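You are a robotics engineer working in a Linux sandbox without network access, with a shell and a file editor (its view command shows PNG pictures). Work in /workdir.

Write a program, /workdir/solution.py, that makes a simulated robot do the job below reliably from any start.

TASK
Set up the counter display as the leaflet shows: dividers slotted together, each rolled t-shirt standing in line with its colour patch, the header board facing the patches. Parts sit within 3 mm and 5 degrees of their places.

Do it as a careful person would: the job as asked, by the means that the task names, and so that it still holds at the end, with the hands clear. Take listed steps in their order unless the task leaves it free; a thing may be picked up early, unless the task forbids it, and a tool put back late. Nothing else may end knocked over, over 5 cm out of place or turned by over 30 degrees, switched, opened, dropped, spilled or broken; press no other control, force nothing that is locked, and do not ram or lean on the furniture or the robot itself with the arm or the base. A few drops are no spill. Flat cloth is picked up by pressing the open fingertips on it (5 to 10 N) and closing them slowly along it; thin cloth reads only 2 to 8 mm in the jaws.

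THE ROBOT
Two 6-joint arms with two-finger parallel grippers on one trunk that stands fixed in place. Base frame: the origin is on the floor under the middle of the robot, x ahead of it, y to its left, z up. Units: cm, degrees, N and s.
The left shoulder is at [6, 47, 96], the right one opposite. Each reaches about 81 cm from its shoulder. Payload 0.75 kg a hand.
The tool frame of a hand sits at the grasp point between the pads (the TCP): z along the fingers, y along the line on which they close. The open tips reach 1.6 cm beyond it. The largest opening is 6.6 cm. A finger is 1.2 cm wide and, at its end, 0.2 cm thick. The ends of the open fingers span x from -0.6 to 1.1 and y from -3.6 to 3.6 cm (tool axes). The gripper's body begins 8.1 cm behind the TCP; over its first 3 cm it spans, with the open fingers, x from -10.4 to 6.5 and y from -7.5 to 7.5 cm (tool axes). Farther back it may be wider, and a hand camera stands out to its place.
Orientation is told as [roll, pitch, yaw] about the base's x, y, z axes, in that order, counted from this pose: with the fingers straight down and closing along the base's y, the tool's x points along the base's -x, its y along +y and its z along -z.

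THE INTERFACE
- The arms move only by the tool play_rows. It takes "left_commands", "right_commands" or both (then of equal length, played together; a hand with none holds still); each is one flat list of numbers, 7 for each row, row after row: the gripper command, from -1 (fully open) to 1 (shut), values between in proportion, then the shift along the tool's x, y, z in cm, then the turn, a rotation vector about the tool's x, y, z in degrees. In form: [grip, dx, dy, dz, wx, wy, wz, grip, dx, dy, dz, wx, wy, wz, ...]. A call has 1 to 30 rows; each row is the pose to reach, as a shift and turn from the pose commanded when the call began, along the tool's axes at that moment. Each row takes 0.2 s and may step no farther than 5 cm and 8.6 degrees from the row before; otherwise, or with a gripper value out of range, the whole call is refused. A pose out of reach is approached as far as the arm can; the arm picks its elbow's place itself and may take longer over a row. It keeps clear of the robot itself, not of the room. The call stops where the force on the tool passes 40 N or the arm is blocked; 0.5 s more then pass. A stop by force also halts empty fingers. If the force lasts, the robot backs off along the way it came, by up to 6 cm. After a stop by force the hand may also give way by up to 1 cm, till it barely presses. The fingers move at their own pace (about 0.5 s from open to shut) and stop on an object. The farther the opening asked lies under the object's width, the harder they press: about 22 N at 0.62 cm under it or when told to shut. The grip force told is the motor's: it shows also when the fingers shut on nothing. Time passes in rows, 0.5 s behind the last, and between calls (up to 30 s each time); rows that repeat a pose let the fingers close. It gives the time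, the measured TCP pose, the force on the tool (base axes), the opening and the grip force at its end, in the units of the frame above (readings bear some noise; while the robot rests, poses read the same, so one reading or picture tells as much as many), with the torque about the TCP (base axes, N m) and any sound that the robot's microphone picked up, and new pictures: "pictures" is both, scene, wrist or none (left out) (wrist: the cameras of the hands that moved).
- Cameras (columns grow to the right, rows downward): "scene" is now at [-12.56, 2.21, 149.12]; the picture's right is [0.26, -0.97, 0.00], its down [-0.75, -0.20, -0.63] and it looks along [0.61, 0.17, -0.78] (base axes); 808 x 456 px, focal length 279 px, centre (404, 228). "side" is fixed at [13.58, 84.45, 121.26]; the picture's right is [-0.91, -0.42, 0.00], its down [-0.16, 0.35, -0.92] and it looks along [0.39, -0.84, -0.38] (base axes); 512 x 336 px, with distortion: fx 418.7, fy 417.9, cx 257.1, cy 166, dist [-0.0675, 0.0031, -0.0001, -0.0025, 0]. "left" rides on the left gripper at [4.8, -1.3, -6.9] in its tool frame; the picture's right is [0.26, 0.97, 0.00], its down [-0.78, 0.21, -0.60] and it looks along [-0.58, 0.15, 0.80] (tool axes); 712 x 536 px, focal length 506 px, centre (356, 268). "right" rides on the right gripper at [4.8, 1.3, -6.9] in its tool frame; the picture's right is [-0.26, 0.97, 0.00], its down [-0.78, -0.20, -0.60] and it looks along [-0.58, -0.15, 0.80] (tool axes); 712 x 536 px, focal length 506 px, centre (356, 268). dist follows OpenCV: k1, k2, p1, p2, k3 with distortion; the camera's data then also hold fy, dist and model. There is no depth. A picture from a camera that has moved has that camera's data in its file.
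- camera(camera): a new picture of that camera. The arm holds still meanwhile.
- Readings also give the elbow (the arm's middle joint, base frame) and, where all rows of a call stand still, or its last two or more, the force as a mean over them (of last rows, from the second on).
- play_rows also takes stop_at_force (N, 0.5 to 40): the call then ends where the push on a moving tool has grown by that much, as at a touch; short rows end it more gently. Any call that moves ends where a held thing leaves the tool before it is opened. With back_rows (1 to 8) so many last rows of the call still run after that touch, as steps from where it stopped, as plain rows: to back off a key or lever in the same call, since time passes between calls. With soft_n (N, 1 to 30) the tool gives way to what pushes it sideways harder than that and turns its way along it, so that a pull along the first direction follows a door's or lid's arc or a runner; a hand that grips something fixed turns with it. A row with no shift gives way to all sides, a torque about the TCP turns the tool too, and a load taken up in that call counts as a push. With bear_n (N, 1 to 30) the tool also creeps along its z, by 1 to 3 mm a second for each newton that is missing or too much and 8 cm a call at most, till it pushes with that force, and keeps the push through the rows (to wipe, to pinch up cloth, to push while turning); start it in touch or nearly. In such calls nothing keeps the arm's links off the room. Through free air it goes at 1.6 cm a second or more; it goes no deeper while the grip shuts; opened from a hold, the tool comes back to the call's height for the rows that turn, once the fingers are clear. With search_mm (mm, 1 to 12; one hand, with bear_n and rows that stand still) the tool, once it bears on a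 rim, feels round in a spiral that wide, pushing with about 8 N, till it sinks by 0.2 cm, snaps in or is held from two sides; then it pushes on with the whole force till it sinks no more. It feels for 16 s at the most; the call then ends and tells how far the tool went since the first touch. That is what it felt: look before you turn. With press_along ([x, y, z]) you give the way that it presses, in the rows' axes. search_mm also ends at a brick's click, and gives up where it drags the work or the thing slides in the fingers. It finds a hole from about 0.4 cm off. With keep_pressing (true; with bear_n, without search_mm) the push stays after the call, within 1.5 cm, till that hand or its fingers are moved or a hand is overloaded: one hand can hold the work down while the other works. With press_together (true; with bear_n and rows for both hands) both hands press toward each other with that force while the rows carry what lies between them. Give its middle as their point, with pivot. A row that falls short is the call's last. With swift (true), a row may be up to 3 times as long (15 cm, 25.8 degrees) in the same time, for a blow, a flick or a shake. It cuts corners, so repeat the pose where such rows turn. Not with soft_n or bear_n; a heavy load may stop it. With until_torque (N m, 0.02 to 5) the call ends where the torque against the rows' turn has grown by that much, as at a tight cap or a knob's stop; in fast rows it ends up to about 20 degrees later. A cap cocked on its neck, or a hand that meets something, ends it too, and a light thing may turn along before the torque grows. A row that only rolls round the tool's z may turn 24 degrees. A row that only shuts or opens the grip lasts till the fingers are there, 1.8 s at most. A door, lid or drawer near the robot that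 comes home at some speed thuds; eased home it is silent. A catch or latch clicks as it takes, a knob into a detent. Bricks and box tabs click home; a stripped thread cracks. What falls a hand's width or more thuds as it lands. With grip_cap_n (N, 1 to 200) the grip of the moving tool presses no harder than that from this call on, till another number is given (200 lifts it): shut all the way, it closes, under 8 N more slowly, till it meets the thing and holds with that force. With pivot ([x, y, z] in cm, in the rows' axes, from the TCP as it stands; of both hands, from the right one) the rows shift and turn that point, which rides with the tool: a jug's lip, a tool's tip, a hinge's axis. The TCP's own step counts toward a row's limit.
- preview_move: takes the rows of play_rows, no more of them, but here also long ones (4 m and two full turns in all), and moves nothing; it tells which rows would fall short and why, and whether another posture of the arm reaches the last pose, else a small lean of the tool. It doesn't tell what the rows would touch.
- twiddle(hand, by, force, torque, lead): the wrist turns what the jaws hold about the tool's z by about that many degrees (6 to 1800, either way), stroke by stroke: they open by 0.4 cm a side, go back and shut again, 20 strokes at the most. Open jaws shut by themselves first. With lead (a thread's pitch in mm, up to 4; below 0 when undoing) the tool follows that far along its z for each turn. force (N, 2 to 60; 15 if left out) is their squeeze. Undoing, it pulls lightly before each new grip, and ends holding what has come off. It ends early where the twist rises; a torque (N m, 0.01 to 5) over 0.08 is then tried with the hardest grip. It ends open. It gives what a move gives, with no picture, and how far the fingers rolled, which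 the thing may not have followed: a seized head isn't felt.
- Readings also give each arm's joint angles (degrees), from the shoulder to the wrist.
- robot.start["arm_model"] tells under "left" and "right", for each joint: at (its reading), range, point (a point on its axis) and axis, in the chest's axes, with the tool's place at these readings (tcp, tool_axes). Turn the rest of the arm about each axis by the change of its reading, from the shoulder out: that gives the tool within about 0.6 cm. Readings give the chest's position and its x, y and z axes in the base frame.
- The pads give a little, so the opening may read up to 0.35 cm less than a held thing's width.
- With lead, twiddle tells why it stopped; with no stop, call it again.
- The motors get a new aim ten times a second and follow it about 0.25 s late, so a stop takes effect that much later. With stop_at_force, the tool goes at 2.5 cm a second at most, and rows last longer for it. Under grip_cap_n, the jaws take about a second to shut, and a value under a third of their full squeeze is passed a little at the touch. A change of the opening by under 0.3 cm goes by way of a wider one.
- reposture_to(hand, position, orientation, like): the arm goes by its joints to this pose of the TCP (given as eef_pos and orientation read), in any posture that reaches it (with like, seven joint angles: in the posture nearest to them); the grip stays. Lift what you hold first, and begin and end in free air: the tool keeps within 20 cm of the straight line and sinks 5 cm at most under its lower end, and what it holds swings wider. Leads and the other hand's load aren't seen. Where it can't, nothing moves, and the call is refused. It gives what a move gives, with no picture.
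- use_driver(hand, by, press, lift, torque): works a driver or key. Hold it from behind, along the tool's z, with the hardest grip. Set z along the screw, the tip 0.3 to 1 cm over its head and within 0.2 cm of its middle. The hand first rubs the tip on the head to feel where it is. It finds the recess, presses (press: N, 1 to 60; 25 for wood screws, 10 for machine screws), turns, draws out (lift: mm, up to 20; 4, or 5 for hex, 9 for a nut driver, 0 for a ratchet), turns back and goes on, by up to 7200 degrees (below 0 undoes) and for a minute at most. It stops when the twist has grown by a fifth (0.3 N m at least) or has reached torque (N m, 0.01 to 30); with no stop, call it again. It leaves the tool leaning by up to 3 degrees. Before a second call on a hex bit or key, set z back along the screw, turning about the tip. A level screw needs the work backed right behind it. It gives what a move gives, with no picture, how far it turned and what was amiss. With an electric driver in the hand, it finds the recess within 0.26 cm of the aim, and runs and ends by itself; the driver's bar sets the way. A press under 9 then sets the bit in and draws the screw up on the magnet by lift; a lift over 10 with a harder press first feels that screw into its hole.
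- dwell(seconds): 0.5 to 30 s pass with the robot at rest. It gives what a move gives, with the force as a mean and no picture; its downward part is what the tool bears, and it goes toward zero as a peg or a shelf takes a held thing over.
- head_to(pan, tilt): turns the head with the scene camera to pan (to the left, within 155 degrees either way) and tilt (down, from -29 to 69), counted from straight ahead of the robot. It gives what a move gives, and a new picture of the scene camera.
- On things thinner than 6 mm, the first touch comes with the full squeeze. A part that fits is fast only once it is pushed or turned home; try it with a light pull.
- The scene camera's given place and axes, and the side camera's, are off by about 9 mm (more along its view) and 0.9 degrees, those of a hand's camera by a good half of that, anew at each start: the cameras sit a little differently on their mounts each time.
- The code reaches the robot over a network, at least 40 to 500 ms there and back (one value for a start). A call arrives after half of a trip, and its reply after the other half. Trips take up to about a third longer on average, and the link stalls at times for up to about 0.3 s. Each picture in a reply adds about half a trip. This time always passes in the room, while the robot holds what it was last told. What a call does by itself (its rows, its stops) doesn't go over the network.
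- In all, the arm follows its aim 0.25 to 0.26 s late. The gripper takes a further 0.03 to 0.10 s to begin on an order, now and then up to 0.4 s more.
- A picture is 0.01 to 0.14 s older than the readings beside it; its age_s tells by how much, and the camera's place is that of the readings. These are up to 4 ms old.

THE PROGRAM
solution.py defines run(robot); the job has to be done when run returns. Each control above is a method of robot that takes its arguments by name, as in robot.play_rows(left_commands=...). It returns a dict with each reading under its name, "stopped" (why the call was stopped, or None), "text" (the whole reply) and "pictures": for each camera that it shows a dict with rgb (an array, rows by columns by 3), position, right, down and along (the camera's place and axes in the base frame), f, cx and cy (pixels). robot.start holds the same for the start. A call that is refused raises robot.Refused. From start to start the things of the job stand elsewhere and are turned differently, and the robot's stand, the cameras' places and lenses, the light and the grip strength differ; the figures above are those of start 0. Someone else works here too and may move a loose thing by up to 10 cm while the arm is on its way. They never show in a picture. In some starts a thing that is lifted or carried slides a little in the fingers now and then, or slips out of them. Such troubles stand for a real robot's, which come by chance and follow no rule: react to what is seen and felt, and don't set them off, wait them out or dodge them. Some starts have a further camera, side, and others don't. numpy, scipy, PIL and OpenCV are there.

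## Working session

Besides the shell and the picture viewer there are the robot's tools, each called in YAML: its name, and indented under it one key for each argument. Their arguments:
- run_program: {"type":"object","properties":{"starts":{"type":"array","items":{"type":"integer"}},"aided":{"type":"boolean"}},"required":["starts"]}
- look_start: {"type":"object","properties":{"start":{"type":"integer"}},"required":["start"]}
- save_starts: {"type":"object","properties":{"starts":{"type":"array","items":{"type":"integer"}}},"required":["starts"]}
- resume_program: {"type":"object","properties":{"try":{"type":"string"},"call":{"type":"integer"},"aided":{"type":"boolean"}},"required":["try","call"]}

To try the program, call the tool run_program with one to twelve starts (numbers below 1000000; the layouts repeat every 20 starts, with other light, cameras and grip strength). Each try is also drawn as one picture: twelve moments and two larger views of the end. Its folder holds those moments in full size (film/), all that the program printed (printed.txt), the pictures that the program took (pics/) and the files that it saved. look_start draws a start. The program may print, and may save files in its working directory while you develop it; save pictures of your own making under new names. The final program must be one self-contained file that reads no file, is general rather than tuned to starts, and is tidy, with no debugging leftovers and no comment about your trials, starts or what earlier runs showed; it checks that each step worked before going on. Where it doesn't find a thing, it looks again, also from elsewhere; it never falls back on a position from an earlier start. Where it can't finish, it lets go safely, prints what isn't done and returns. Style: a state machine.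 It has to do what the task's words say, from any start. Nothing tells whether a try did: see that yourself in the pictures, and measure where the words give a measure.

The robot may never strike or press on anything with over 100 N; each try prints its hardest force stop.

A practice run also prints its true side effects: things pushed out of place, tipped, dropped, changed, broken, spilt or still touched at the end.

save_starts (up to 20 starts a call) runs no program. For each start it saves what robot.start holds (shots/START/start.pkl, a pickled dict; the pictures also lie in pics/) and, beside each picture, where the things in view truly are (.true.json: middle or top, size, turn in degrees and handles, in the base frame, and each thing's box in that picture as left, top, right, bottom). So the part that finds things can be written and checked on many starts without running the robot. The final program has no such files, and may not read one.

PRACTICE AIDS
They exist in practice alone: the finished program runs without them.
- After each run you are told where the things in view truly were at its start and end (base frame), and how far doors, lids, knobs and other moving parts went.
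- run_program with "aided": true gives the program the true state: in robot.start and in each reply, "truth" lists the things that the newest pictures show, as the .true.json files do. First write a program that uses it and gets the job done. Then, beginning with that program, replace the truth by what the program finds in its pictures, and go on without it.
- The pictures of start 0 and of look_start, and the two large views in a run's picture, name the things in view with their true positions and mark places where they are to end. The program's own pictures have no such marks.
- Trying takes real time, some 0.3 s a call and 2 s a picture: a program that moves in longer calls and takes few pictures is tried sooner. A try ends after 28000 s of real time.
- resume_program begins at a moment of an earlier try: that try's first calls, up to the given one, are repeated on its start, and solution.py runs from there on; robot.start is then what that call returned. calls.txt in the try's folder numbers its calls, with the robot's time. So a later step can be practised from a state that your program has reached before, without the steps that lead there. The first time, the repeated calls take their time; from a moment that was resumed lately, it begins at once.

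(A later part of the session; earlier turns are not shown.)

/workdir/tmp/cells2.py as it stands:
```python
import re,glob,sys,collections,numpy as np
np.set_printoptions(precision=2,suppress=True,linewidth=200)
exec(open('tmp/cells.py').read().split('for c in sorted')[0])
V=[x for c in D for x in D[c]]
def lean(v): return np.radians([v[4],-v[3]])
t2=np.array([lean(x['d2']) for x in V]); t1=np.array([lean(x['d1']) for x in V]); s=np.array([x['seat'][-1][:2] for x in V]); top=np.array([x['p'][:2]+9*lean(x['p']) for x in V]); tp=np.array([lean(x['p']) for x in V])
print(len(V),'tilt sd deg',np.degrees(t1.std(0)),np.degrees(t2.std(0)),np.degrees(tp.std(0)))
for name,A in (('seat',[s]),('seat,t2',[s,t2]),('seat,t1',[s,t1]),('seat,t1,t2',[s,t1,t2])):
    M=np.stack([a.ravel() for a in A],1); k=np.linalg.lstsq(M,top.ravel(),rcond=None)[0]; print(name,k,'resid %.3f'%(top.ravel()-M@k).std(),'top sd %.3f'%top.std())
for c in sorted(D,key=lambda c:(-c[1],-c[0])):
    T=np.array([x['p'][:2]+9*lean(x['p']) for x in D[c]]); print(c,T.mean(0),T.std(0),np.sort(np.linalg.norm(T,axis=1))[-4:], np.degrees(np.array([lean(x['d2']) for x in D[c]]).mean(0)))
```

run_program:
  starts: [77,78,79,80,81,82,83,84,85,86,87,88]

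```text
start 77: the program ran to its end; ended at 1299 s after 216 calls; force stops 0; side effects: none; picture: runs/018_start77/film.png
truly, at the start (base frame, cm): long divider middle [43.7, 33.0, 78.0], turned -90.0 degrees; long divider middle [59.3, 33.0, 78.0], turned -90.0 degrees; short divider middle [38.5, 33.0, 78.0], turned -90.0 degrees; short divider middle [48.9, 33.0, 78.0], turned -90.0 degrees; short divider middle [54.1, 33.0, 78.0], turned -90.0 degrees; header board middle [64.5, 33.0, 83.4], turned -90.0 degrees; rolled pink t-shirt middle [61.5, -29.1, 79.7], turned -115.0 degrees; rolled pink t-shirt middle [61.5, -13.5, 79.7], turned -90.0 degrees; rolled pink t-shirt middle [61.5, -21.3, 79.7], turned -65.0 degrees; rolled yellow t-shirt middle [61.5, -36.9, 79.7], turned -40.0 degrees; rolled yellow t-shirt middle [41.5, -13.5, 79.7], turned -140.0 degrees; rolled yellow t-shirt middle [51.5, -29.1, 79.7], turned -115.0 degrees; rolled green t-shirt middle [41.5, -36.9, 79.7], turned -90.0 degrees; rolled green t-shirt middle [41.5, -29.1, 79.7], turned -65.0 degrees; rolled green t-shirt middle [51.5, -36.9, 79.7], turned -40.0 degrees; rolled blue t-shirt middle [41.5, -21.3, 79.7], turned -140.0 degrees
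truly, at the end (base frame, cm): long divider middle [45.5, 27.9, 79.4], turned -90.0 degrees; long divider middle [53.9, 3.9, 78.6], turned -90.0 degrees; short divider middle [38.5, 33.0, 78.0], turned -90.0 degrees; short divider middle [48.9, 33.0, 78.0], turned -90.0 degrees; short divider middle [54.1, 33.0, 78.0], turned -90.0 degrees; header board middle [64.5, 33.0, 83.4], turned -90.0 degrees; rolled pink t-shirt middle [61.5, -29.1, 79.7], turned -115.0 degrees; rolled pink t-shirt middle [61.5, -13.5, 79.7], turned -90.0 degrees; rolled pink t-shirt middle [61.5, -21.3, 79.7], turned -65.0 degrees; rolled yellow t-shirt middle [61.5, -36.9, 79.7], turned -40.0 degrees; rolled yellow t-shirt middle [41.5, -13.5, 79.7], turned -140.0 degrees; rolled yellow t-shirt middle [51.5, -29.1, 79.7], turned -115.0 degrees; rolled green t-shirt middle [41.5, -36.9, 79.7], turned -90.0 degrees; rolled green t-shirt middle [41.5, -29.1, 79.7], turned -65.0 degrees; rolled green t-shirt middle [51.5, -36.9, 79.7], turned -40.0 degrees; rolled blue t-shirt middle [41.5, -21.3, 79.7], turned -140.0 degrees
long divider at (2.4, 0.0) in the tray: stopped in row 19 (left hand): the held thing left the tool; the commanded pose is now the measured one
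long divider at (-2.9, 0.0) in the tray: no part is found that can be brought there
long divider at (-2.9, 0.0) in the tray: no part is found that can be brought there
long divider at (-2.9, 0.0) in the tray: no part is found that can be brought there
long divider at (-2.9, 0.0) in the tray: no part is found that can be brought there
long divider at (-2.9, 0.0) in the tray: no part is found that can be brought there
long divider at (-2.9, 0.0) in the tray: no part is found that can be brought there
Not done: long divider at (-2.9, 0.0) in the tray
Not done: short divider at (-0.2, 5.3) in the tray
Not done: short divider at (-0.2, 0.0) in the tray
Not done: short divider at (-0.2, -5.3) in the tray
Not done: t-shirt at (5.1, 7.9) in the tray
Not done: t-shirt at (-0.2, 7.9) in the tray
Not done: t-shirt at (-5.5, 7.9) in the tray
Not done: t-shirt at (5.1, 2.6) in the tray
Not done: t-shirt at (-0.2, 2.6) in the tray
Not done: t-shirt at (-5.5, 2.6) in the tray
Not done: t-shirt at (5.1, -2.6) in the tray
Not done: t-shirt at (-0.2, -2.6) in the tray
Not done: t-shirt at (-5.5, -2.6) in the tray
Not done: t-shirt at (5.1, -7.9) in the tray
Not done: t-shirt at (-0.2, -7.9) in the tray
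Not done: t-shirt at (-5.5, -7.9) in the tray
Not done: header board at (7.8, 0.0) in the tray
calls 216 done 1 cpu 872

start 78: the program ran to its end; ended at 2078 s after 521 calls; force stops 0; side effects: none; picture: runs/018_start78/film.png
truly, at the start (base frame, cm): long divider middle [43.7, 33.0, 78.0], turned -90.0 degrees; long divider middle [59.3, 33.0, 78.0], turned -90.0 degrees; short divider middle [38.5, 33.0, 78.0], turned -90.0 degrees; short divider middle [48.9, 33.0, 78.0], turned -90.0 degrees; short divider middle [54.1, 33.0, 78.0], turned -90.0 degrees; header board middle [64.5, 33.0, 83.4], turned -90.0 degrees; rolled pink t-shirt middle [61.5, -29.1, 79.7], turned -115.0 degrees; rolled pink t-shirt middle [61.5, -13.5, 79.7], turned -90.0 degrees; rolled pink t-shirt middle [61.5, -21.3, 79.7], turned -65.0 degrees; rolled yellow t-shirt middle [61.5, -36.9, 79.7], turned -40.0 degrees; rolled yellow t-shirt middle [41.5, -13.5, 79.7], turned -140.0 degrees; rolled yellow t-shirt middle [51.5, -29.1, 79.7], turned -115.0 degrees; rolled green t-shirt middle [41.5, -36.9, 79.7], turned -90.0 degrees; rolled green t-shirt middle [41.5, -29.1, 79.7], turned -65.0 degrees; rolled green t-shirt middle [51.5, -36.9, 79.7], turned -40.0 degrees; rolled blue t-shirt middle [41.5, -21.3, 79.7], turned -140.0 degrees
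truly, at the end (base frame, cm): long divider middle [53.7, 4.3, 78.6], turned -90.0 degrees; long divider middle [48.4, 4.2, 78.6], turned -90.0 degrees; short divider middle [51.1, -1.0, 78.6], turned 0.0 degrees; short divider middle [51.1, 9.5, 78.6], turned 1.0 degrees; short divider middle [51.1, 4.2, 78.6], turned 0.0 degrees; header board middle [59.1, 4.2, 84.0], turned -90.0 degrees; rolled pink t-shirt middle [56.3, 12.1, 80.3], turned -105.0 degrees; rolled pink t-shirt middle [45.7, 12.1, 80.3], turned -111.0 degrees; rolled pink t-shirt middle [51.0, 12.3, 80.3], turned -9.0 degrees; rolled yellow t-shirt middle [51.1, 6.9, 80.3], turned -60.0 degrees; rolled yellow t-shirt middle [56.3, 6.8, 80.3], turned -160.0 degrees; rolled yellow t-shirt middle [45.6, 6.9, 80.3], turned -146.0 degrees; rolled green t-shirt middle [45.8, 1.5, 80.3], turned 0.0 degrees; rolled green t-shirt middle [51.1, 1.5, 80.3], turned -105.0 degrees; rolled green t-shirt middle [56.4, 1.6, 80.3], turned -50.0 degrees; rolled blue t-shirt middle [45.9, -3.6, 80.3], turned -80.0 degrees
t-shirt at (-0.2, 7.9) in the tray: stopped in row 9 (left hand): the held thing left the tool; the commanded pose is now the measured one
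calls 521 done 18 cpu 634

start 79: the program ran to its end; ended at 1796 s after 475 calls; force stops 0; side effects: none; picture: runs/018_start79/film.png
truly, at the start (base frame, cm): long divider middle [43.7, 33.0, 78.0], turned -90.0 degrees; long divider middle [59.3, 33.0, 78.0], turned -90.0 degrees; short divider middle [38.5, 33.0, 78.0], turned -90.0 degrees; short divider middle [48.9, 33.0, 78.0], turned -90.0 degrees; short divider middle [54.1, 33.0, 78.0], turned -90.0 degrees; header board middle [64.5, 33.0, 83.4], turned -90.0 degrees; rolled pink t-shirt middle [61.5, -29.1, 79.7], turned -115.0 degrees; rolled pink t-shirt middle [61.5, -13.5, 79.7], turned -90.0 degrees; rolled pink t-shirt middle [61.5, -21.3, 79.7], turned -65.0 degrees; rolled yellow t-shirt middle [61.5, -36.9, 79.7], turned -40.0 degrees; rolled yellow t-shirt middle [41.5, -13.5, 79.7], turned -140.0 degrees; rolled yellow t-shirt middle [51.5, -29.1, 79.7], turned -115.0 degrees; rolled green t-shirt middle [41.5, -36.9, 79.7], turned -90.0 degrees; rolled green t-shirt middle [41.5, -29.1, 79.7], turned -65.0 degrees; rolled green t-shirt middle [51.5, -36.9, 79.7], turned -40.0 degrees; rolled blue t-shirt middle [41.5, -21.3, 79.7], turned -140.0 degrees
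truly, at the end (base frame, cm): long divider middle [53.9, 4.0, 78.6], turned -90.0 degrees; long divider middle [48.6, 4.0, 78.6], turned -90.0 degrees; short divider middle [51.2, 9.3, 78.6], turned 0.0 degrees; short divider middle [51.2, 4.0, 78.6], turned 0.0 degrees; short divider middle [51.2, -1.3, 78.6], turned 0.0 degrees; header board middle [59.2, 4.2, 84.0], turned -90.0 degrees; rolled pink t-shirt middle [56.5, 12.0, 80.3], turned -85.0 degrees; rolled pink t-shirt middle [45.9, 12.0, 80.3], turned -110.0 degrees; rolled pink t-shirt middle [51.2, 12.0, 80.3], turned -19.0 degrees; rolled yellow t-shirt middle [51.2, 6.6, 80.3], turned -60.0 degrees; rolled yellow t-shirt middle [56.6, 6.8, 80.3], turned -158.0 degrees; rolled yellow t-shirt middle [45.9, 6.7, 80.3], turned -145.0 degrees; rolled green t-shirt middle [46.0, 1.5, 80.3], turned 0.0 degrees; rolled green t-shirt middle [51.1, 1.5, 80.3], turned -96.0 degrees; rolled green t-shirt middle [56.6, 1.5, 80.3], turned -60.0 degrees; rolled blue t-shirt middle [45.9, -3.9, 80.3], turned -90.0 degrees
t-shirt at (-5.5, -7.9) in the tray: it is 0.25 cm and 0.1 degrees off
calls 475 done 18 cpu 573

start 80: the program ran to its end; ended at 1598 s after 298 calls; force stops 0; side effects: none; picture: runs/018_start80/film.png
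truly, at the start (base frame, cm): long divider middle [43.7, 33.0, 78.0], turned -90.0 degrees; long divider middle [59.3, 33.0, 78.0], turned -90.0 degrees; short divider middle [38.5, 33.0, 78.0], turned -90.0 degrees; short divider middle [48.9, 33.0, 78.0], turned -90.0 degrees; short divider middle [54.1, 33.0, 78.0], turned -90.0 degrees; header board middle [64.5, 33.0, 83.4], turned -90.0 degrees; rolled pink t-shirt middle [61.5, -29.1, 79.7], turned -115.0 degrees; rolled pink t-shirt middle [61.5, -13.5, 79.7], turned -90.0 degrees; rolled pink t-shirt middle [61.5, -21.3, 79.7], turned -65.0 degrees; rolled yellow t-shirt middle [61.5, -36.9, 79.7], turned -40.0 degrees; rolled yellow t-shirt middle [41.5, -13.5, 79.7], turned -140.0 degrees; rolled yellow t-shirt middle [51.5, -29.1, 79.7], turned -115.0 degrees; rolled green t-shirt middle [41.5, -36.9, 79.7], turned -90.0 degrees; rolled green t-shirt middle [41.5, -29.1, 79.7], turned -65.0 degrees; rolled green t-shirt middle [51.5, -36.9, 79.7], turned -40.0 degrees; rolled blue t-shirt middle [41.5, -21.3, 79.7], turned -140.0 degrees
truly, at the end (base frame, cm): long divider middle [53.9, 4.0, 78.6], turned -90.0 degrees; long divider middle [48.6, 4.0, 78.6], turned -90.0 degrees; short divider middle [41.1, 33.1, 76.7], turned -90.0 degrees; short divider middle [51.3, 9.3, 78.6], turned 0.0 degrees; short divider middle [51.3, 4.1, 78.6], turned 0.0 degrees; header board middle [64.5, 33.0, 83.4], turned -90.0 degrees; rolled pink t-shirt middle [61.5, -29.1, 79.7], turned -115.0 degrees; rolled pink t-shirt middle [61.5, -13.5, 79.7], turned -90.0 degrees; rolled pink t-shirt middle [61.5, -21.3, 79.7], turned -65.0 degrees; rolled yellow t-shirt middle [61.5, -36.9, 79.7], turned -40.0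 degrees; rolled yellow t-shirt middle [41.5, -13.5, 79.7], turned -140.0 degrees; rolled yellow t-shirt middle [51.5, -29.1, 79.7], turned -115.0 degrees; rolled green t-shirt middle [41.5, -36.9, 79.7], turned -90.0 degrees; rolled green t-shirt middle [41.5, -29.1, 79.7], turned -65.0 degrees; rolled green t-shirt middle [51.5, -36.9, 79.7], turned -40.0 degrees; rolled blue t-shirt middle [41.5, -21.3, 79.7], turned -140.0 degrees
short divider at (-0.2, 0.0) in the tray: stopped in row 15 (left hand): the held thing left the tool; the commanded pose is now the measured one
short divider at (-0.2, -5.3) in the tray: no part is found that can be brought there
short divider at (-0.2, -5.3) in the tray: no part is found that can be brought there
short divider at (-0.2, -5.3) in the tray: no part is found that can be brought there
short divider at (-0.2, -5.3) in the tray: no part is found that can be brought there
short divider at (-0.2, -5.3) in the tray: no part is found that can be brought there
short divider at (-0.2, -5.3) in the tray: no part is found that can be brought there
Not done: short divider at (-0.2, -5.3) in the tray
Not done: t-shirt at (5.1, 7.9) in the tray
Not done: t-shirt at (-0.2, 7.9) in the tray
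Not done: t-shirt at (-5.5, 7.9) in the tray
Not done: t-shirt at (5.1, 2.6) in the tray
Not done: t-shirt at (-0.2, 2.6) in the tray
Not done: t-shirt at (-5.5, 2.6) in the tray
Not done: t-shirt at (5.1, -2.6) in the tray
Not done: t-shirt at (-0.2, -2.6) in the tray
Not done: t-shirt at (-5.5, -2.6) in the tray
Not done: t-shirt at (5.1, -7.9) in the tray
Not done: t-shirt at (-0.2, -7.9) in the tray
Not done: t-shirt at (-5.5, -7.9) in the tray
Not done: header board at (7.8, 0.0) in the tray
calls 298 done 4 cpu 874

start 81: the program ran to its end; ended at 1726 s after 459 calls; force stops 0; side effects: none; picture: runs/018_start81/film.png
truly, at the start (base frame, cm): long divider middle [43.7, 33.0, 78.0], turned -90.0 degrees; long divider middle [59.3, 33.0, 78.0], turned -90.0 degrees; short divider middle [38.5, 33.0, 78.0], turned -90.0 degrees; short divider middle [48.9, 33.0, 78.0], turned -90.0 degrees; short divider middle [54.1, 33.0, 78.0], turned -90.0 degrees; header board middle [64.5, 33.0, 83.4], turned -90.0 degrees; rolled pink t-shirt middle [61.5, -29.1, 79.7], turned -115.0 degrees; rolled pink t-shirt middle [61.5, -13.5, 79.7], turned -90.0 degrees; rolled pink t-shirt middle [61.5, -21.3, 79.7], turned -65.0 degrees; rolled yellow t-shirt middle [61.5, -36.9, 79.7], turned -40.0 degrees; rolled yellow t-shirt middle [41.5, -13.5, 79.7], turned -140.0 degrees; rolled yellow t-shirt middle [51.5, -29.1, 79.7], turned -115.0 degrees; rolled green t-shirt middle [41.5, -36.9, 79.7], turned -90.0 degrees; rolled green t-shirt middle [41.5, -29.1, 79.7], turned -65.0 degrees; rolled green t-shirt middle [51.5, -36.9, 79.7], turned -40.0 degrees; rolled blue t-shirt middle [41.5, -21.3, 79.7], turned -140.0 degrees
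truly, at the end (base frame, cm): long divider middle [53.8, 4.1, 78.6], turned -90.0 degrees; long divider middle [48.5, 4.1, 78.6], turned -90.0 degrees; short divider middle [51.2, -1.1, 78.6], turned 0.0 degrees; short divider middle [51.2, 9.4, 78.6], turned 0.0 degrees; short divider middle [51.2, 4.1, 78.6], turned 0.0 degrees; header board middle [59.2, 4.2, 84.0], turned -90.0 degrees; rolled pink t-shirt middle [56.6, 12.0, 80.3], turned -68.0 degrees; rolled pink t-shirt middle [45.7, 12.1, 80.3], turned -110.0 degrees; rolled pink t-shirt middle [51.2, 12.0, 80.3], turned -15.0 degrees; rolled yellow t-shirt middle [51.3, 6.7, 80.3], turned -51.0 degrees; rolled yellow t-shirt middle [56.5, 6.7, 80.3], turned -160.0 degrees; rolled yellow t-shirt middle [45.9, 6.7, 80.3], turned -135.0 degrees; rolled green t-shirt middle [46.0, 1.4, 80.3], turned 10.0 degrees; rolled green t-shirt middle [51.3, 1.4, 80.3], turned -105.0 degrees; rolled green t-shirt middle [56.6, 1.4, 80.3], turned -71.0 degrees; rolled blue t-shirt middle [45.9, -3.9, 80.3], turned -70.0 degrees
calls 459 done 18 cpu 571

start 82: the program ran to its end; ended at 2006 s after 515 calls; force stops 0; side effects: none; picture: runs/018_start82/film.png
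truly, at the start (base frame, cm): long divider middle [43.7, 33.0, 78.0], turned -90.0 degrees; long divider middle [59.3, 33.0, 78.0], turned -90.0 degrees; short divider middle [38.5, 33.0, 78.0], turned -90.0 degrees; short divider middle [48.9, 33.0, 78.0], turned -90.0 degrees; short divider middle [54.1, 33.0, 78.0], turned -90.0 degrees; header board middle [64.5, 33.0, 83.4], turned -90.0 degrees; rolled pink t-shirt middle [61.5, -29.1, 79.7], turned -115.0 degrees; rolled pink t-shirt middle [61.5, -13.5, 79.7], turned -90.0 degrees; rolled pink t-shirt middle [61.5, -21.3, 79.7], turned -65.0 degrees; rolled yellow t-shirt middle [61.5, -36.9, 79.7], turned -40.0 degrees; rolled yellow t-shirt middle [41.5, -13.5, 79.7], turned -140.0 degrees; rolled yellow t-shirt middle [51.5, -29.1, 79.7], turned -115.0 degrees; rolled green t-shirt middle [41.5, -36.9, 79.7], turned -90.0 degrees; rolled green t-shirt middle [41.5, -29.1, 79.7], turned -65.0 degrees; rolled green t-shirt middle [51.5, -36.9, 79.7], turned -40.0 degrees; rolled blue t-shirt middle [41.5, -21.3, 79.7], turned -140.0 degrees
truly, at the end (base frame, cm): long divider middle [54.0, 4.0, 78.6], turned -90.0 degrees; long divider middle [48.7, 4.0, 78.6], turned -90.0 degrees; short divider middle [51.3, 9.3, 78.6], turned 0.0 degrees; short divider middle [51.3, 4.0, 78.6], turned 0.0 degrees; short divider middle [51.3, -1.3, 78.6], turned -1.0 degrees; header board middle [59.3, 4.0, 84.0], turned -90.0 degrees; rolled pink t-shirt middle [56.7, 11.9, 80.3], turned -70.0 degrees; rolled pink t-shirt middle [46.0, 11.9, 80.3], turned -110.0 degrees; rolled pink t-shirt middle [51.3, 11.9, 80.3], turned -15.0 degrees; rolled yellow t-shirt middle [51.2, 6.7, 80.3], turned -50.0 degrees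; rolled yellow t-shirt middle [56.6, 6.8, 80.3], turned -159.0 degrees; rolled yellow t-shirt middle [46.0, 6.6, 80.3], turned -145.0 degrees; rolled green t-shirt middle [51.2, 1.3, 80.3], turned -120.0 degrees; rolled green t-shirt middle [46.0, 1.4, 80.3], turned -96.0 degrees; rolled green t-shirt middle [56.7, 1.2, 80.3], turned -60.0 degrees; rolled blue t-shirt middle [46.0, -3.8, 80.3], turned -180.0 degrees
t-shirt at (5.1, 7.9) in the tray: stopped in row 11 (right hand): the held thing left the tool; the commanded pose is now the measured one
t-shirt at (-0.2, -7.9) in the tray: it is 0.25 cm and 0.1 degrees off
calls 515 done 18 cpu 609

start 83: the program ran to its end; ended at 1689 s after 458 calls; force stops 0; side effects: none; picture: runs/018_start83/film.png
truly, at the start (base frame, cm): long divider middle [43.7, 33.0, 78.0], turned -90.0 degrees; long divider middle [59.3, 33.0, 78.0], turned -90.0 degrees; short divider middle [38.5, 33.0, 78.0], turned -90.0 degrees; short divider middle [48.9, 33.0, 78.0], turned -90.0 degrees; short divider middle [54.1, 33.0, 78.0], turned -90.0 degrees; header board middle [64.5, 33.0, 83.4], turned -90.0 degrees; rolled pink t-shirt middle [61.5, -29.1, 79.7], turned -115.0 degrees; rolled pink t-shirt middle [61.5, -13.5, 79.7], turned -90.0 degrees; rolled pink t-shirt middle [61.5, -21.3, 79.7], turned -65.0 degrees; rolled yellow t-shirt middle [61.5, -36.9, 79.7], turned -40.0 degrees; rolled yellow t-shirt middle [41.5, -13.5, 79.7], turned -140.0 degrees; rolled yellow t-shirt middle [51.5, -29.1, 79.7], turned -115.0 degrees; rolled green t-shirt middle [41.5, -36.9, 79.7], turned -90.0 degrees; rolled green t-shirt middle [41.5, -29.1, 79.7], turned -65.0 degrees; rolled green t-shirt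 middle [51.5, -36.9, 79.7], turned -40.0 degrees; rolled blue t-shirt middle [41.5, -21.3, 79.7], turned -140.0 degrees
truly, at the end (base frame, cm): long divider middle [53.8, 4.1, 78.6], turned -90.0 degrees; long divider middle [48.5, 4.0, 78.6], turned -90.0 degrees; short divider middle [51.2, -1.2, 78.6], turned 0.0 degrees; short divider middle [51.1, 9.3, 78.6], turned 1.0 degrees; short divider middle [51.1, 4.1, 78.6], turned 0.0 degrees; header board middle [59.2, 4.2, 84.0], turned -90.0 degrees; rolled pink t-shirt middle [56.5, 12.1, 80.3], turned -104.0 degrees; rolled pink t-shirt middle [45.8, 11.9, 80.3], turned -109.0 degrees; rolled pink t-shirt middle [51.2, 12.1, 80.3], turned -24.0 degrees; rolled yellow t-shirt middle [51.1, 6.7, 80.3], turned -59.0 degrees; rolled yellow t-shirt middle [56.4, 6.8, 80.3], turned -159.0 degrees; rolled yellow t-shirt middle [45.9, 6.6, 80.3], turned -134.0 degrees; rolled green t-shirt middle [51.2, 1.3, 80.3], turned -120.0 degrees; rolled green t-shirt middle [45.8, 1.4, 80.3], turned -84.0 degrees; rolled green t-shirt middle [56.4, 1.4, 80.3], turned -59.0 degrees; rolled blue t-shirt middle [45.8, -3.9, 80.3], turned -169.0 degrees
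calls 458 done 18 cpu 555

start 84: the program ran to its end; ended at 1723 s after 469 calls; force stops 0; side effects: none; picture: runs/018_start84/film.png
truly, at the start (base frame, cm): long divider middle [43.7, 33.0, 78.0], turned -90.0 degrees; long divider middle [59.3, 33.0, 78.0], turned -90.0 degrees; short divider middle [38.5, 33.0, 78.0], turned -90.0 degrees; short divider middle [48.9, 33.0, 78.0], turned -90.0 degrees; short divider middle [54.1, 33.0, 78.0], turned -90.0 degrees; header board middle [64.5, 33.0, 83.4], turned -90.0 degrees; rolled pink t-shirt middle [61.5, -29.1, 79.7], turned -115.0 degrees; rolled pink t-shirt middle [61.5, -13.5, 79.7], turned -90.0 degrees; rolled pink t-shirt middle [61.5, -21.3, 79.7], turned -65.0 degrees; rolled yellow t-shirt middle [61.5, -36.9, 79.7], turned -40.0 degrees; rolled yellow t-shirt middle [41.5, -13.5, 79.7], turned -140.0 degrees; rolled yellow t-shirt middle [51.5, -29.1, 79.7], turned -115.0 degrees; rolled green t-shirt middle [41.5, -36.9, 79.7], turned -90.0 degrees; rolled green t-shirt middle [41.5, -29.1, 79.7], turned -65.0 degrees; rolled green t-shirt middle [51.5, -36.9, 79.7], turned -40.0 degrees; rolled blue t-shirt middle [41.5, -21.3, 79.7], turned -140.0 degrees
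truly, at the end (base frame, cm): long divider middle [53.9, 4.0, 78.6], turned -90.0 degrees; long divider middle [48.6, 4.0, 78.6], turned -90.0 degrees; short divider middle [51.3, 9.3, 78.6], turned 0.0 degrees; short divider middle [51.3, 4.0, 78.6], turned 0.0 degrees; short divider middle [51.3, -1.3, 78.6], turned 0.0 degrees; header board middle [59.3, 4.1, 84.0], turned -90.0 degrees; rolled pink t-shirt middle [56.5, 12.0, 80.3], turned -85.0 degrees; rolled pink t-shirt middle [45.8, 12.0, 80.3], turned -110.0 degrees; rolled pink t-shirt middle [51.1, 12.0, 80.3], turned -25.0 degrees; rolled yellow t-shirt middle [51.4, 6.7, 80.3], turned -50.0 degrees; rolled yellow t-shirt middle [56.6, 6.7, 80.3], turned -160.0 degrees; rolled yellow t-shirt middle [46.0, 6.6, 80.3], turned -145.0 degrees; rolled green t-shirt middle [46.0, 1.4, 80.3], turned 0.0 degrees; rolled green t-shirt middle [51.2, 1.3, 80.3], turned -105.0 degrees; rolled green t-shirt middle [56.5, 1.4, 80.3], turned -60.0 degrees; rolled blue t-shirt middle [46.0, -3.8, 80.3], turned -180.0 degrees
calls 469 done 18 cpu 563

start 85: the program ran to its end; ended at 1864 s after 456 calls; force stops 0; side effects: none; picture: runs/018_start85/film.png
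truly, at the start (base frame, cm): long divider middle [43.7, 33.0, 78.0], turned -90.0 degrees; long divider middle [59.3, 33.0, 78.0], turned -90.0 degrees; short divider middle [38.5, 33.0, 78.0], turned -90.0 degrees; short divider middle [48.9, 33.0, 78.0], turned -90.0 degrees; short divider middle [54.1, 33.0, 78.0], turned -90.0 degrees; header board middle [64.5, 33.0, 83.4], turned -90.0 degrees; rolled pink t-shirt middle [61.5, -29.1, 79.7], turned -115.0 degrees; rolled pink t-shirt middle [61.5, -13.5, 79.7], turned -90.0 degrees; rolled pink t-shirt middle [61.5, -21.3, 79.7], turned -65.0 degrees; rolled yellow t-shirt middle [61.5, -36.9, 79.7], turned -40.0 degrees; rolled yellow t-shirt middle [41.5, -13.5, 79.7], turned -140.0 degrees; rolled yellow t-shirt middle [51.5, -29.1, 79.7], turned -115.0 degrees; rolled green t-shirt middle [41.5, -36.9, 79.7], turned -90.0 degrees; rolled green t-shirt middle [41.5, -29.1, 79.7], turned -65.0 degrees; rolled green t-shirt middle [51.5, -36.9, 79.7], turned -40.0 degrees; rolled blue t-shirt middle [41.5, -21.3, 79.7], turned -140.0 degrees
truly, at the end (base frame, cm): long divider middle [53.9, 4.0, 78.6], turned -90.0 degrees; long divider middle [48.6, 4.0, 78.6], turned -90.0 degrees; short divider middle [51.2, 9.4, 78.6], turned 0.0 degrees; short divider middle [51.2, 4.0, 78.6], turned 1.0 degrees; short divider middle [51.3, -1.3, 78.6], turned 0.0 degrees; header board middle [59.2, 4.1, 84.0], turned -90.0 degrees; rolled pink t-shirt middle [56.6, 12.0, 80.3], turned -85.0 degrees; rolled pink t-shirt middle [46.0, 12.0, 80.3], turned -113.0 degrees; rolled pink t-shirt middle [51.2, 12.0, 80.3], turned -25.0 degrees; rolled yellow t-shirt middle [51.1, 6.6, 80.3], turned -40.0 degrees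; rolled yellow t-shirt middle [56.6, 6.7, 80.3], turned -160.0 degrees; rolled yellow t-shirt middle [45.9, 6.7, 80.3], turned -146.0 degrees; rolled green t-shirt middle [46.0, 1.5, 80.3], turned -13.0 degrees; rolled green t-shirt middle [51.1, 1.4, 80.3], turned -95.0 degrees; rolled green t-shirt middle [56.5, 1.4, 80.3], turned -60.0 degrees; rolled blue t-shirt middle [46.0, -3.8, 80.3], turned -90.0 degrees
calls 456 done 18 cpu 573

start 86: the program ran to its end; ended at 1782 s after 482 calls; force stops 0; side effects: none; picture: runs/018_start86/film.png
truly, at the start (base frame, cm): long divider middle [43.7, 33.0, 78.0], turned -90.0 degrees; long divider middle [59.3, 33.0, 78.0], turned -90.0 degrees; short divider middle [38.5, 33.0, 78.0], turned -90.0 degrees; short divider middle [48.9, 33.0, 78.0], turned -90.0 degrees; short divider middle [54.1, 33.0, 78.0], turned -90.0 degrees; header board middle [64.5, 33.0, 83.4], turned -90.0 degrees; rolled pink t-shirt middle [61.5, -29.1, 79.7], turned -115.0 degrees; rolled pink t-shirt middle [61.5, -13.5, 79.7], turned -90.0 degrees; rolled pink t-shirt middle [61.5, -21.3, 79.7], turned -65.0 degrees; rolled yellow t-shirt middle [61.5, -36.9, 79.7], turned -40.0 degrees; rolled yellow t-shirt middle [41.5, -13.5, 79.7], turned -140.0 degrees; rolled yellow t-shirt middle [51.5, -29.1, 79.7], turned -115.0 degrees; rolled green t-shirt middle [41.5, -36.9, 79.7], turned -90.0 degrees; rolled green t-shirt middle [41.5, -29.1, 79.7], turned -65.0 degrees; rolled green t-shirt middle [51.5, -36.9, 79.7], turned -40.0 degrees; rolled blue t-shirt middle [41.5, -21.3, 79.7], turned -140.0 degrees
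truly, at the end (base frame, cm): long divider middle [53.9, 4.1, 78.6], turned -90.0 degrees; long divider middle [48.6, 4.1, 78.6], turned -90.0 degrees; short divider middle [51.2, -1.2, 78.6], turned 0.0 degrees; short divider middle [51.3, 9.4, 78.6], turned 0.0 degrees; short divider middle [51.3, 4.0, 78.6], turned 0.0 degrees; header board middle [59.2, 4.1, 84.0], turned -90.0 degrees; rolled pink t-shirt middle [56.5, 12.0, 80.3], turned -67.0 degrees; rolled pink t-shirt middle [46.0, 12.0, 80.3], turned -109.0 degrees; rolled pink t-shirt middle [51.2, 12.0, 80.3], turned -15.0 degrees; rolled yellow t-shirt middle [51.1, 6.8, 80.3], turned -59.0 degrees; rolled yellow t-shirt middle [56.6, 6.7, 80.3], turned -160.0 degrees; rolled yellow t-shirt middle [45.8, 6.6, 80.3], turned -145.0 degrees; rolled green t-shirt middle [45.8, 1.4, 80.3], turned 0.0 degrees; rolled green t-shirt middle [51.2, 1.3, 80.3], turned -95.0 degrees; rolled green t-shirt middle [56.5, 1.5, 80.3], turned -50.0 degrees; rolled blue t-shirt middle [45.9, -3.8, 80.3], turned -79.0 degrees
short divider at (-0.2, -5.3) in the tray: the part catches on its way in
calls 482 done 18 cpu 586

start 87: the program ran to its end; ended at 2164 s after 526 calls; force stops 0; side effects: none; picture: runs/018_start87/film.png
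truly, at the start (base frame, cm): long divider middle [43.7, 33.0, 78.0], turned -90.0 degrees; long divider middle [59.3, 33.0, 78.0], turned -90.0 degrees; short divider middle [38.5, 33.0, 78.0], turned -90.0 degrees; short divider middle [48.9, 33.0, 78.0], turned -90.0 degrees; short divider middle [54.1, 33.0, 78.0], turned -90.0 degrees; header board middle [64.5, 33.0, 83.4], turned -90.0 degrees; rolled pink t-shirt middle [61.5, -29.1, 79.7], turned -115.0 degrees; rolled pink t-shirt middle [61.5, -13.5, 79.7], turned -90.0 degrees; rolled pink t-shirt middle [61.5, -21.3, 79.7], turned -65.0 degrees; rolled yellow t-shirt middle [61.5, -36.9, 79.7], turned -40.0 degrees; rolled yellow t-shirt middle [41.5, -13.5, 79.7], turned -140.0 degrees; rolled yellow t-shirt middle [51.5, -29.1, 79.7], turned -115.0 degrees; rolled green t-shirt middle [41.5, -36.9, 79.7], turned -90.0 degrees; rolled green t-shirt middle [41.5, -29.1, 79.7], turned -65.0 degrees; rolled green t-shirt middle [51.5, -36.9, 79.7], turned -40.0 degrees; rolled blue t-shirt middle [41.5, -21.3, 79.7], turned -140.0 degrees
truly, at the end (base frame, cm): long divider middle [54.0, 4.0, 78.6], turned -90.0 degrees; long divider middle [48.7, 4.0, 78.6], turned -90.0 degrees; short divider middle [51.3, -1.3, 78.6], turned 0.0 degrees; short divider middle [51.3, 9.3, 78.6], turned 0.0 degrees; short divider middle [51.3, 4.0, 78.6], turned 0.0 degrees; header board middle [59.3, 4.1, 84.0], turned -90.0 degrees; rolled pink t-shirt middle [56.6, 12.0, 80.3], turned -75.0 degrees; rolled pink t-shirt middle [46.0, 12.0, 80.3], turned -110.0 degrees; rolled pink t-shirt middle [51.3, 12.0, 80.3], turned -15.0 degrees; rolled yellow t-shirt middle [51.3, 6.8, 80.3], turned -49.0 degrees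; rolled yellow t-shirt middle [56.6, 6.6, 80.3], turned -160.0 degrees; rolled yellow t-shirt middle [46.1, 6.6, 80.3], turned -144.0 degrees; rolled green t-shirt middle [46.1, 1.4, 80.3], turned -10.0 degrees; rolled green t-shirt middle [51.1, 1.4, 80.3], turned -105.0 degrees; rolled green t-shirt middle [56.7, 1.3, 80.3], turned -59.0 degrees; rolled blue t-shirt middle [46.0, -4.0, 80.3], turned -90.0 degrees
short divider at (-0.2, -5.3) in the tray: no part is found that can be brought there
t-shirt at (-0.2, -2.6) in the tray: it is 0.21 cm and 0.3 degrees off
t-shirt at (-0.2, -2.6) in the tray: no part is found that can be brought there
calls 526 done 18 cpu 699

start 88: the program ran to its end; ended at 1799 s after 468 calls; force stops 0; side effects: none; picture: runs/018_start88/film.png
truly, at the start (base frame, cm): long divider middle [43.7, 33.0, 78.0], turned -90.0 degrees; long divider middle [59.3, 33.0, 78.0], turned -90.0 degrees; short divider middle [38.5, 33.0, 78.0], turned -90.0 degrees; short divider middle [48.9, 33.0, 78.0], turned -90.0 degrees; short divider middle [54.1, 33.0, 78.0], turned -90.0 degrees; header board middle [64.5, 33.0, 83.4], turned -90.0 degrees; rolled pink t-shirt middle [61.5, -29.1, 79.7], turned -115.0 degrees; rolled pink t-shirt middle [61.5, -13.5, 79.7], turned -90.0 degrees; rolled pink t-shirt middle [61.5, -21.3, 79.7], turned -65.0 degrees; rolled yellow t-shirt middle [61.5, -36.9, 79.7], turned -40.0 degrees; rolled yellow t-shirt middle [41.5, -13.5, 79.7], turned -140.0 degrees; rolled yellow t-shirt middle [51.5, -29.1, 79.7], turned -115.0 degrees; rolled green t-shirt middle [41.5, -36.9, 79.7], turned -90.0 degrees; rolled green t-shirt middle [41.5, -29.1, 79.7], turned -65.0 degrees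; rolled green t-shirt middle [51.5, -36.9, 79.7], turned -40.0 degrees; rolled blue t-shirt middle [41.5, -21.3, 79.7], turned -140.0 degrees
truly, at the end (base frame, cm): long divider middle [53.9, 4.0, 78.6], turned -90.0 degrees; long divider middle [48.6, 4.0, 78.6], turned -90.0 degrees; short divider middle [51.3, -1.3, 78.6], turned 0.0 degrees; short divider middle [51.3, 9.3, 78.6], turned 0.0 degrees; short divider middle [51.3, 4.0, 78.6], turned 0.0 degrees; header board middle [59.3, 4.1, 84.0], turned -90.0 degrees; rolled pink t-shirt middle [56.6, 12.0, 80.3], turned -74.0 degrees; rolled pink t-shirt middle [46.0, 12.1, 80.3], turned -109.0 degrees; rolled pink t-shirt middle [51.3, 11.9, 80.3], turned -15.0 degrees; rolled yellow t-shirt middle [51.2, 6.7, 80.3], turned -49.0 degrees; rolled yellow t-shirt middle [56.6, 6.6, 80.3], turned -159.0 degrees; rolled yellow t-shirt middle [46.0, 6.6, 80.3], turned -124.0 degrees; rolled green t-shirt middle [45.9, 1.4, 80.3], turned -9.0 degrees; rolled green t-shirt middle [51.2, 1.4, 80.3], turned -94.0 degrees; rolled green t-shirt middle [56.5, 1.3, 80.3], turned -59.0 degrees; rolled blue t-shirt middle [45.9, -3.8, 80.3], turned -170.0 degrees
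calls 468 done 18 cpu 544
```

```bash
cd /workdir; for s in 77 80; do grep -n -B14 -A3 "SETBACK" runs/018_start$s/trace.txt | head -24 | cut -c1-220; ls runs/018_start$s/film; done; cat tmp/slips.py; cat dev/slides.py; python tmp/cells2.py '018*'
```

```text
65- 26 found t-shirt [51.78 -21.23 75.37] 0.00 [-0.00 0.00 1.00] 0.91 376 3
66- 26 found t-shirt [41.77 -13.45 75.33] -0.00 [0.01 0.00 1.00] 0.93 295 1
67- 26 found t-shirt [61.82 -21.24 75.33] -0.00 [-0.00 -0.00 1.00] 0.94 357 0
68- 26 found t-shirt [41.77 -21.22 75.36] 0.00 [-0.00 0.00 1.00] 0.96 298 3
69- 26 found t-shirt [51.80 -36.86 75.37] -0.00 [-0.00 -0.00 1.00] 0.95 285 2
70- 26 found t-shirt [61.81 -36.89 75.36] -0.00 [0.00 0.00 1.00] 0.83 315 1
71- 26 found t-shirt [41.75 -36.88 75.36] -0.00 [0.00 0.00 1.00] 0.99 192 2
72- 26 found t-shirt [61.81 -29.04 75.38] -0.00 [-0.00 -0.00 1.00] 0.91 293 0
73- 26 survey -> choose t=144
74- 26 == plan left lo [44.07 33.06 75.34] -> [54.24 4.05 75.95] cost 3.66 tilt 25 grip [-0.00 2.69 4.12] yaw [-90.11 -90.08] str [38.31 57.86] q 26 113 40 46; 59 46 27 64;
75- 27  look 27 l cam 0.01 tr:0.84/420 lo:0.93/158 t-0:0.62/42 [-0.01 0.00 -0.00 -0.01 0.17 0.00] 1.0s
76- 28   settle [0.28 0.00 -0.01 -0.02 -0.34 0.14] [-0.03 0.21 -0.37 0.13 -0.19 -0.07] [1.00 1.00 0.88 1.00 -1.00 -1.00]
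77- 29   settle [-0.04 0.00 -0.01 -0.06 -0.06 0.20] [-0.02 -0.09 0.22 0.23 -0.21 -0.08] [-0.74 1.00 -1.00 1.00 -1.00 -1.00]
78- 32 STOPPED stopped in row 19 (left hand): the held thing left the tool; the commanded pose is now the measured one
79: 32 SETBACK long divider at (2.4, 0.0) in the tray stopped in row 19 (left hand): the held thing left the tool; the commanded pose is now the measured one
80- 34 recover -> search t=201 w 2.60
81- 38  look 38 l cam 0.00 tr:0.92/925 sh:0.46/52 1.3s
82- 39  look 39 l cam 0.00 tr:0.89/527 0.9s
--
129- 74 down 4.67 lag -0.01 part [0.01 0.11 -0.05 0.17 -0.03 0.19] tray [51.80 4.07 75.35] -0.11 w 0.20
130- 76  look 76 r cam 0.00 tr:0.98/787 lo*:0.92/185 sh:0.47/102 [0.00 0.02 0.01 -0.13 0.07 -0.09] 1.2s
131- 76 down 3.17 lag 0.04 part [0.02 -0.06 0.00 -0.01 0.18 0.14] tray [51.79 4.07 75.35] -0.08 w 0.20
132- 78  look 78 r cam 0.00 tr:0.97/781 lo*:0.95/173 sh:0.49/103 [-0.02 -0.00 -0.00 0.03 0.07 0.12] 1.1s
133- 78 down 1.50 lag 0.15 part [0.07 0.09 0.12 0.09 0.12 0.17] tray [51.80 4.07 75.35] -0.08 w 0.20
00_0s.png
01_40s.png
02_75s.png
03_116s.png
04_191s.png
05_274s.png
06_353s.png
07_527s.png
08_690s.png
09_989s.png
10_1167s.png
11_1299s.png
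169-106 down -0.05 lag 0.03 part [-0.04 -0.04 0.03 -0.03 -0.02 -0.04] tray [51.68 3.93 75.05] -0.06 w 0.24
170-106 seat [-0.04 -0.04 -0.00] -0.02
171-106 seat [-0.04 -0.04 -0.00] -0.02
172-106 seat [-0.04 -0.04 -0.00] -0.02
173-106 seat [-0.04 -0.04 -0.00] -0.02
174-110  look 110 r cam 0.00 tr:0.94/816 sh:0.91/98 he:0.47/57 [-0.01 -0.01 -0.01 0.31 0.05 -0.03] 1.2s
175-110  look 109 l cam 0.01 tr:0.76/128 sh:0.96/67 [0.00 -0.01 -0.01 -0.32 0.04 0.07] 0.6s
176-110 placed short divider [True True] [0.08 0.08] [-0.05 -0.06 -0.04 -0.03 0.07 0.00]
177-110 == plan left sh [38.68 32.97 75.02] -> [51.47 3.93 75.65] cost 3.75 tilt 15 grip [0.00 -4.49 4.14] yaw [-90.08 -0.04] str [32.99 55.92] q 18 125 26 38; 53 56 -12 62;
178-112  look 112 l cam 0.01 tr:0.92/583 sh:0.90/144 t-2:0.46/13 t-2:0.58/12 [0.02 -0.05 0.00 0.01 0.00 0.05] 1.1s
179-113   settle [-0.21 0.16 -0.10 0.07 0.20 0.21] [-0.19 -0.07 0.43 0.02 -0.16 -0.04] [1.00 1.00 1.00 1.00 -1.00 -1.00]
180-114   settle [-0.20 0.07 -0.12 -0.12 0.40 0.07] [-0.17 0.11 0.21 0.22 0.13 -0.26] [-1.00 -1.00 1.00 0.60 -1.00 -1.00]
181-115   settle [0.09 -0.10 -0.03 -0.01 -0.05 -0.10] [0.15 0.16 -0.19 0.02 -0.03 0.03] [-1.00 1.00 1.00 1.00 1.00 -1.00]
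182-118 STOPPED stopped in row 15 (left hand): the held thing left the tool; the commanded pose is now the measured one
183:118 SETBACK short divider at (-0.2, 0.0) in the tray stopped in row 15 (left hand): the held thing left the tool; the commanded pose is now the measured one
184-118 recover -> search t=546 w 0.00
185-122  look 122 l cam 0.01 tr:0.95/793 0.9s
186-123  look 123 l cam 0.01 tr:0.90/480 1.0s
--
235-161  look 161 r cam 0.00 tr:0.97/590 sh*:0.62/65 [-0.03 0.01 -0.02 -0.05 -0.25 -0.06] 0.2s
236-161 down 3.17 lag 0.04 part [-0.01 0.15 -0.01 0.25 -0.20 0.29] tray [51.68 3.93 75.05] -0.02 w 0.24
237-163  look 163 r cam 0.00 tr:0.96/546 sh*:0.74/42 [0.03 -0.01 0.04 0.05 0.30 0.07] 0.3s
238-163 down 1.50 lag 0.01 part [-0.01 0.11 -0.04 0.12 0.36 0.06] tray [51.67 3.94 75.05] -0.02 w 0.24
239-165  look 165 r cam 0.00 tr:0.96/551 sh*:0.63/27 [0.02 0.00 -0.02 -0.08 -0.14 0.04] 0.3s
00_0s.png
01_40s.png
02_85s.png
03_112s.png
04_210s.png
05_329s.png
06_475s.png
07_693s.png
08_967s.png
09_1142s.png
10_1368s.png
11_1598s.png
import pickle,sys,re,glob,os,numpy as np
for d in sorted(glob.glob('runs/0*')):
    if not os.path.exists(d+'/log.pkl') or d.startswith('runs/011'): continue
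    o=pickle.load(open(d+'/log.pkl','rb'))
    if len(o)!=2: continue
    start,log=o
    if len(log[0])!=3: continue
    for i,(nm,k,r) in enumerate(log):
        if r.get('stopped'):
            h='left' if 'left_commands' in k else 'right'
            print(d,i+1,r['stopped'][:70],log[i-1][2].get(h+'_eef_pos'),r.get(h+'_eef_pos'),log[i-1][2].get(h+'_width'))
    print(d,len(log))
import re,glob,sys,numpy as np
np.set_printoptions(precision=2,suppress=True)
for f in sorted(glob.glob('runs/'+sys.argv[1]+'/trace.txt')):
    L=open(f).read().split('\n'); out=[]; n=0
    for i,l in enumerate(L):
        if '== plan' in l: plan=l; n+=1
        if 'SETBACK' in l: out.append('   '+l[:130])
        if ' look ' in l and '*' in l:
            v=re.findall(r'\[([^\]]*)\]',l)
            if v:
                d=np.array(v[-1].split(),float)
                if np.linalg.norm(d[:3])>0.3 or np.linalg.norm(d[3:])>2: out.append(f"   {l[:4]} tilt {plan.split('tilt ')[1].split()[0]} {re.search(r'\S+\*\S+',l).group()} {d} prev: {L[i-1][4:20]}")
    print(f[5:-10],n,'moves'); print('\n'.join(out))
122 tilt sd deg [0.22 0.24] [0.16 0.17] [0.06 0.07]
seat [0.58] resid 0.061 top sd 0.071
seat,t2 [ 0.56 -1.6 ] resid 0.061 top sd 0.071
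seat,t1 [ 0.58 -0.2 ] resid 0.061 top sd 0.071
seat,t1,t2 [ 0.56 -0.37 -1.68] resid 0.061 top sd 0.071
(1, 1) [0.01 0.  ] [0.06 0.04] [0.07 0.08 0.11 0.13] [-0.12  0.09]
(0, 1) [-0.01  0.02] [0.06 0.07] [0.07 0.13 0.15 0.18] [-0.04  0.06]
(-1, 1) [0.01 0.04] [0.08 0.06] [0.12 0.13 0.15 0.16] [-0.16 -0.02]
(1, 0) [0.01 0.03] [0.06 0.05] [0.08 0.11 0.12 0.12] [-0.22  0.14]
(0, 0) [0.01 0.02] [0.09 0.07] [0.11 0.14 0.16 0.17] [-0.09 -0.12]
(-1, 0) [ 0.03 -0.01] [0.08 0.05] [0.1  0.1  0.1  0.17] [-0.14 -0.1 ]
(1, -1) [-0. -0.] [0.07 0.06] [0.09 0.11 0.13 0.14] [-0.14 -0.06]
(0, -1) [-0.04  0.01] [0.09 0.06] [0.13 0.13 0.18 0.19] [0.04 0.01]
(-1, -1) [0.04 0.04] [0.06 0.04] [0.1  0.1  0.11 0.14] [-0.05 -0.06]
(1, -2) [0.01 0.03] [0.07 0.04] [0.09 0.11 0.12 0.14] [-0.06 -0.09]
(0, -2) [-0.    0.04] [0.08 0.08] [0.13 0.14 0.15 0.25] [-0.09 -0.08]
(-1, -2) [0.03 0.07] [0.07 0.07] [0.14 0.15 0.17 0.25] [-0.05 -0.15]
```

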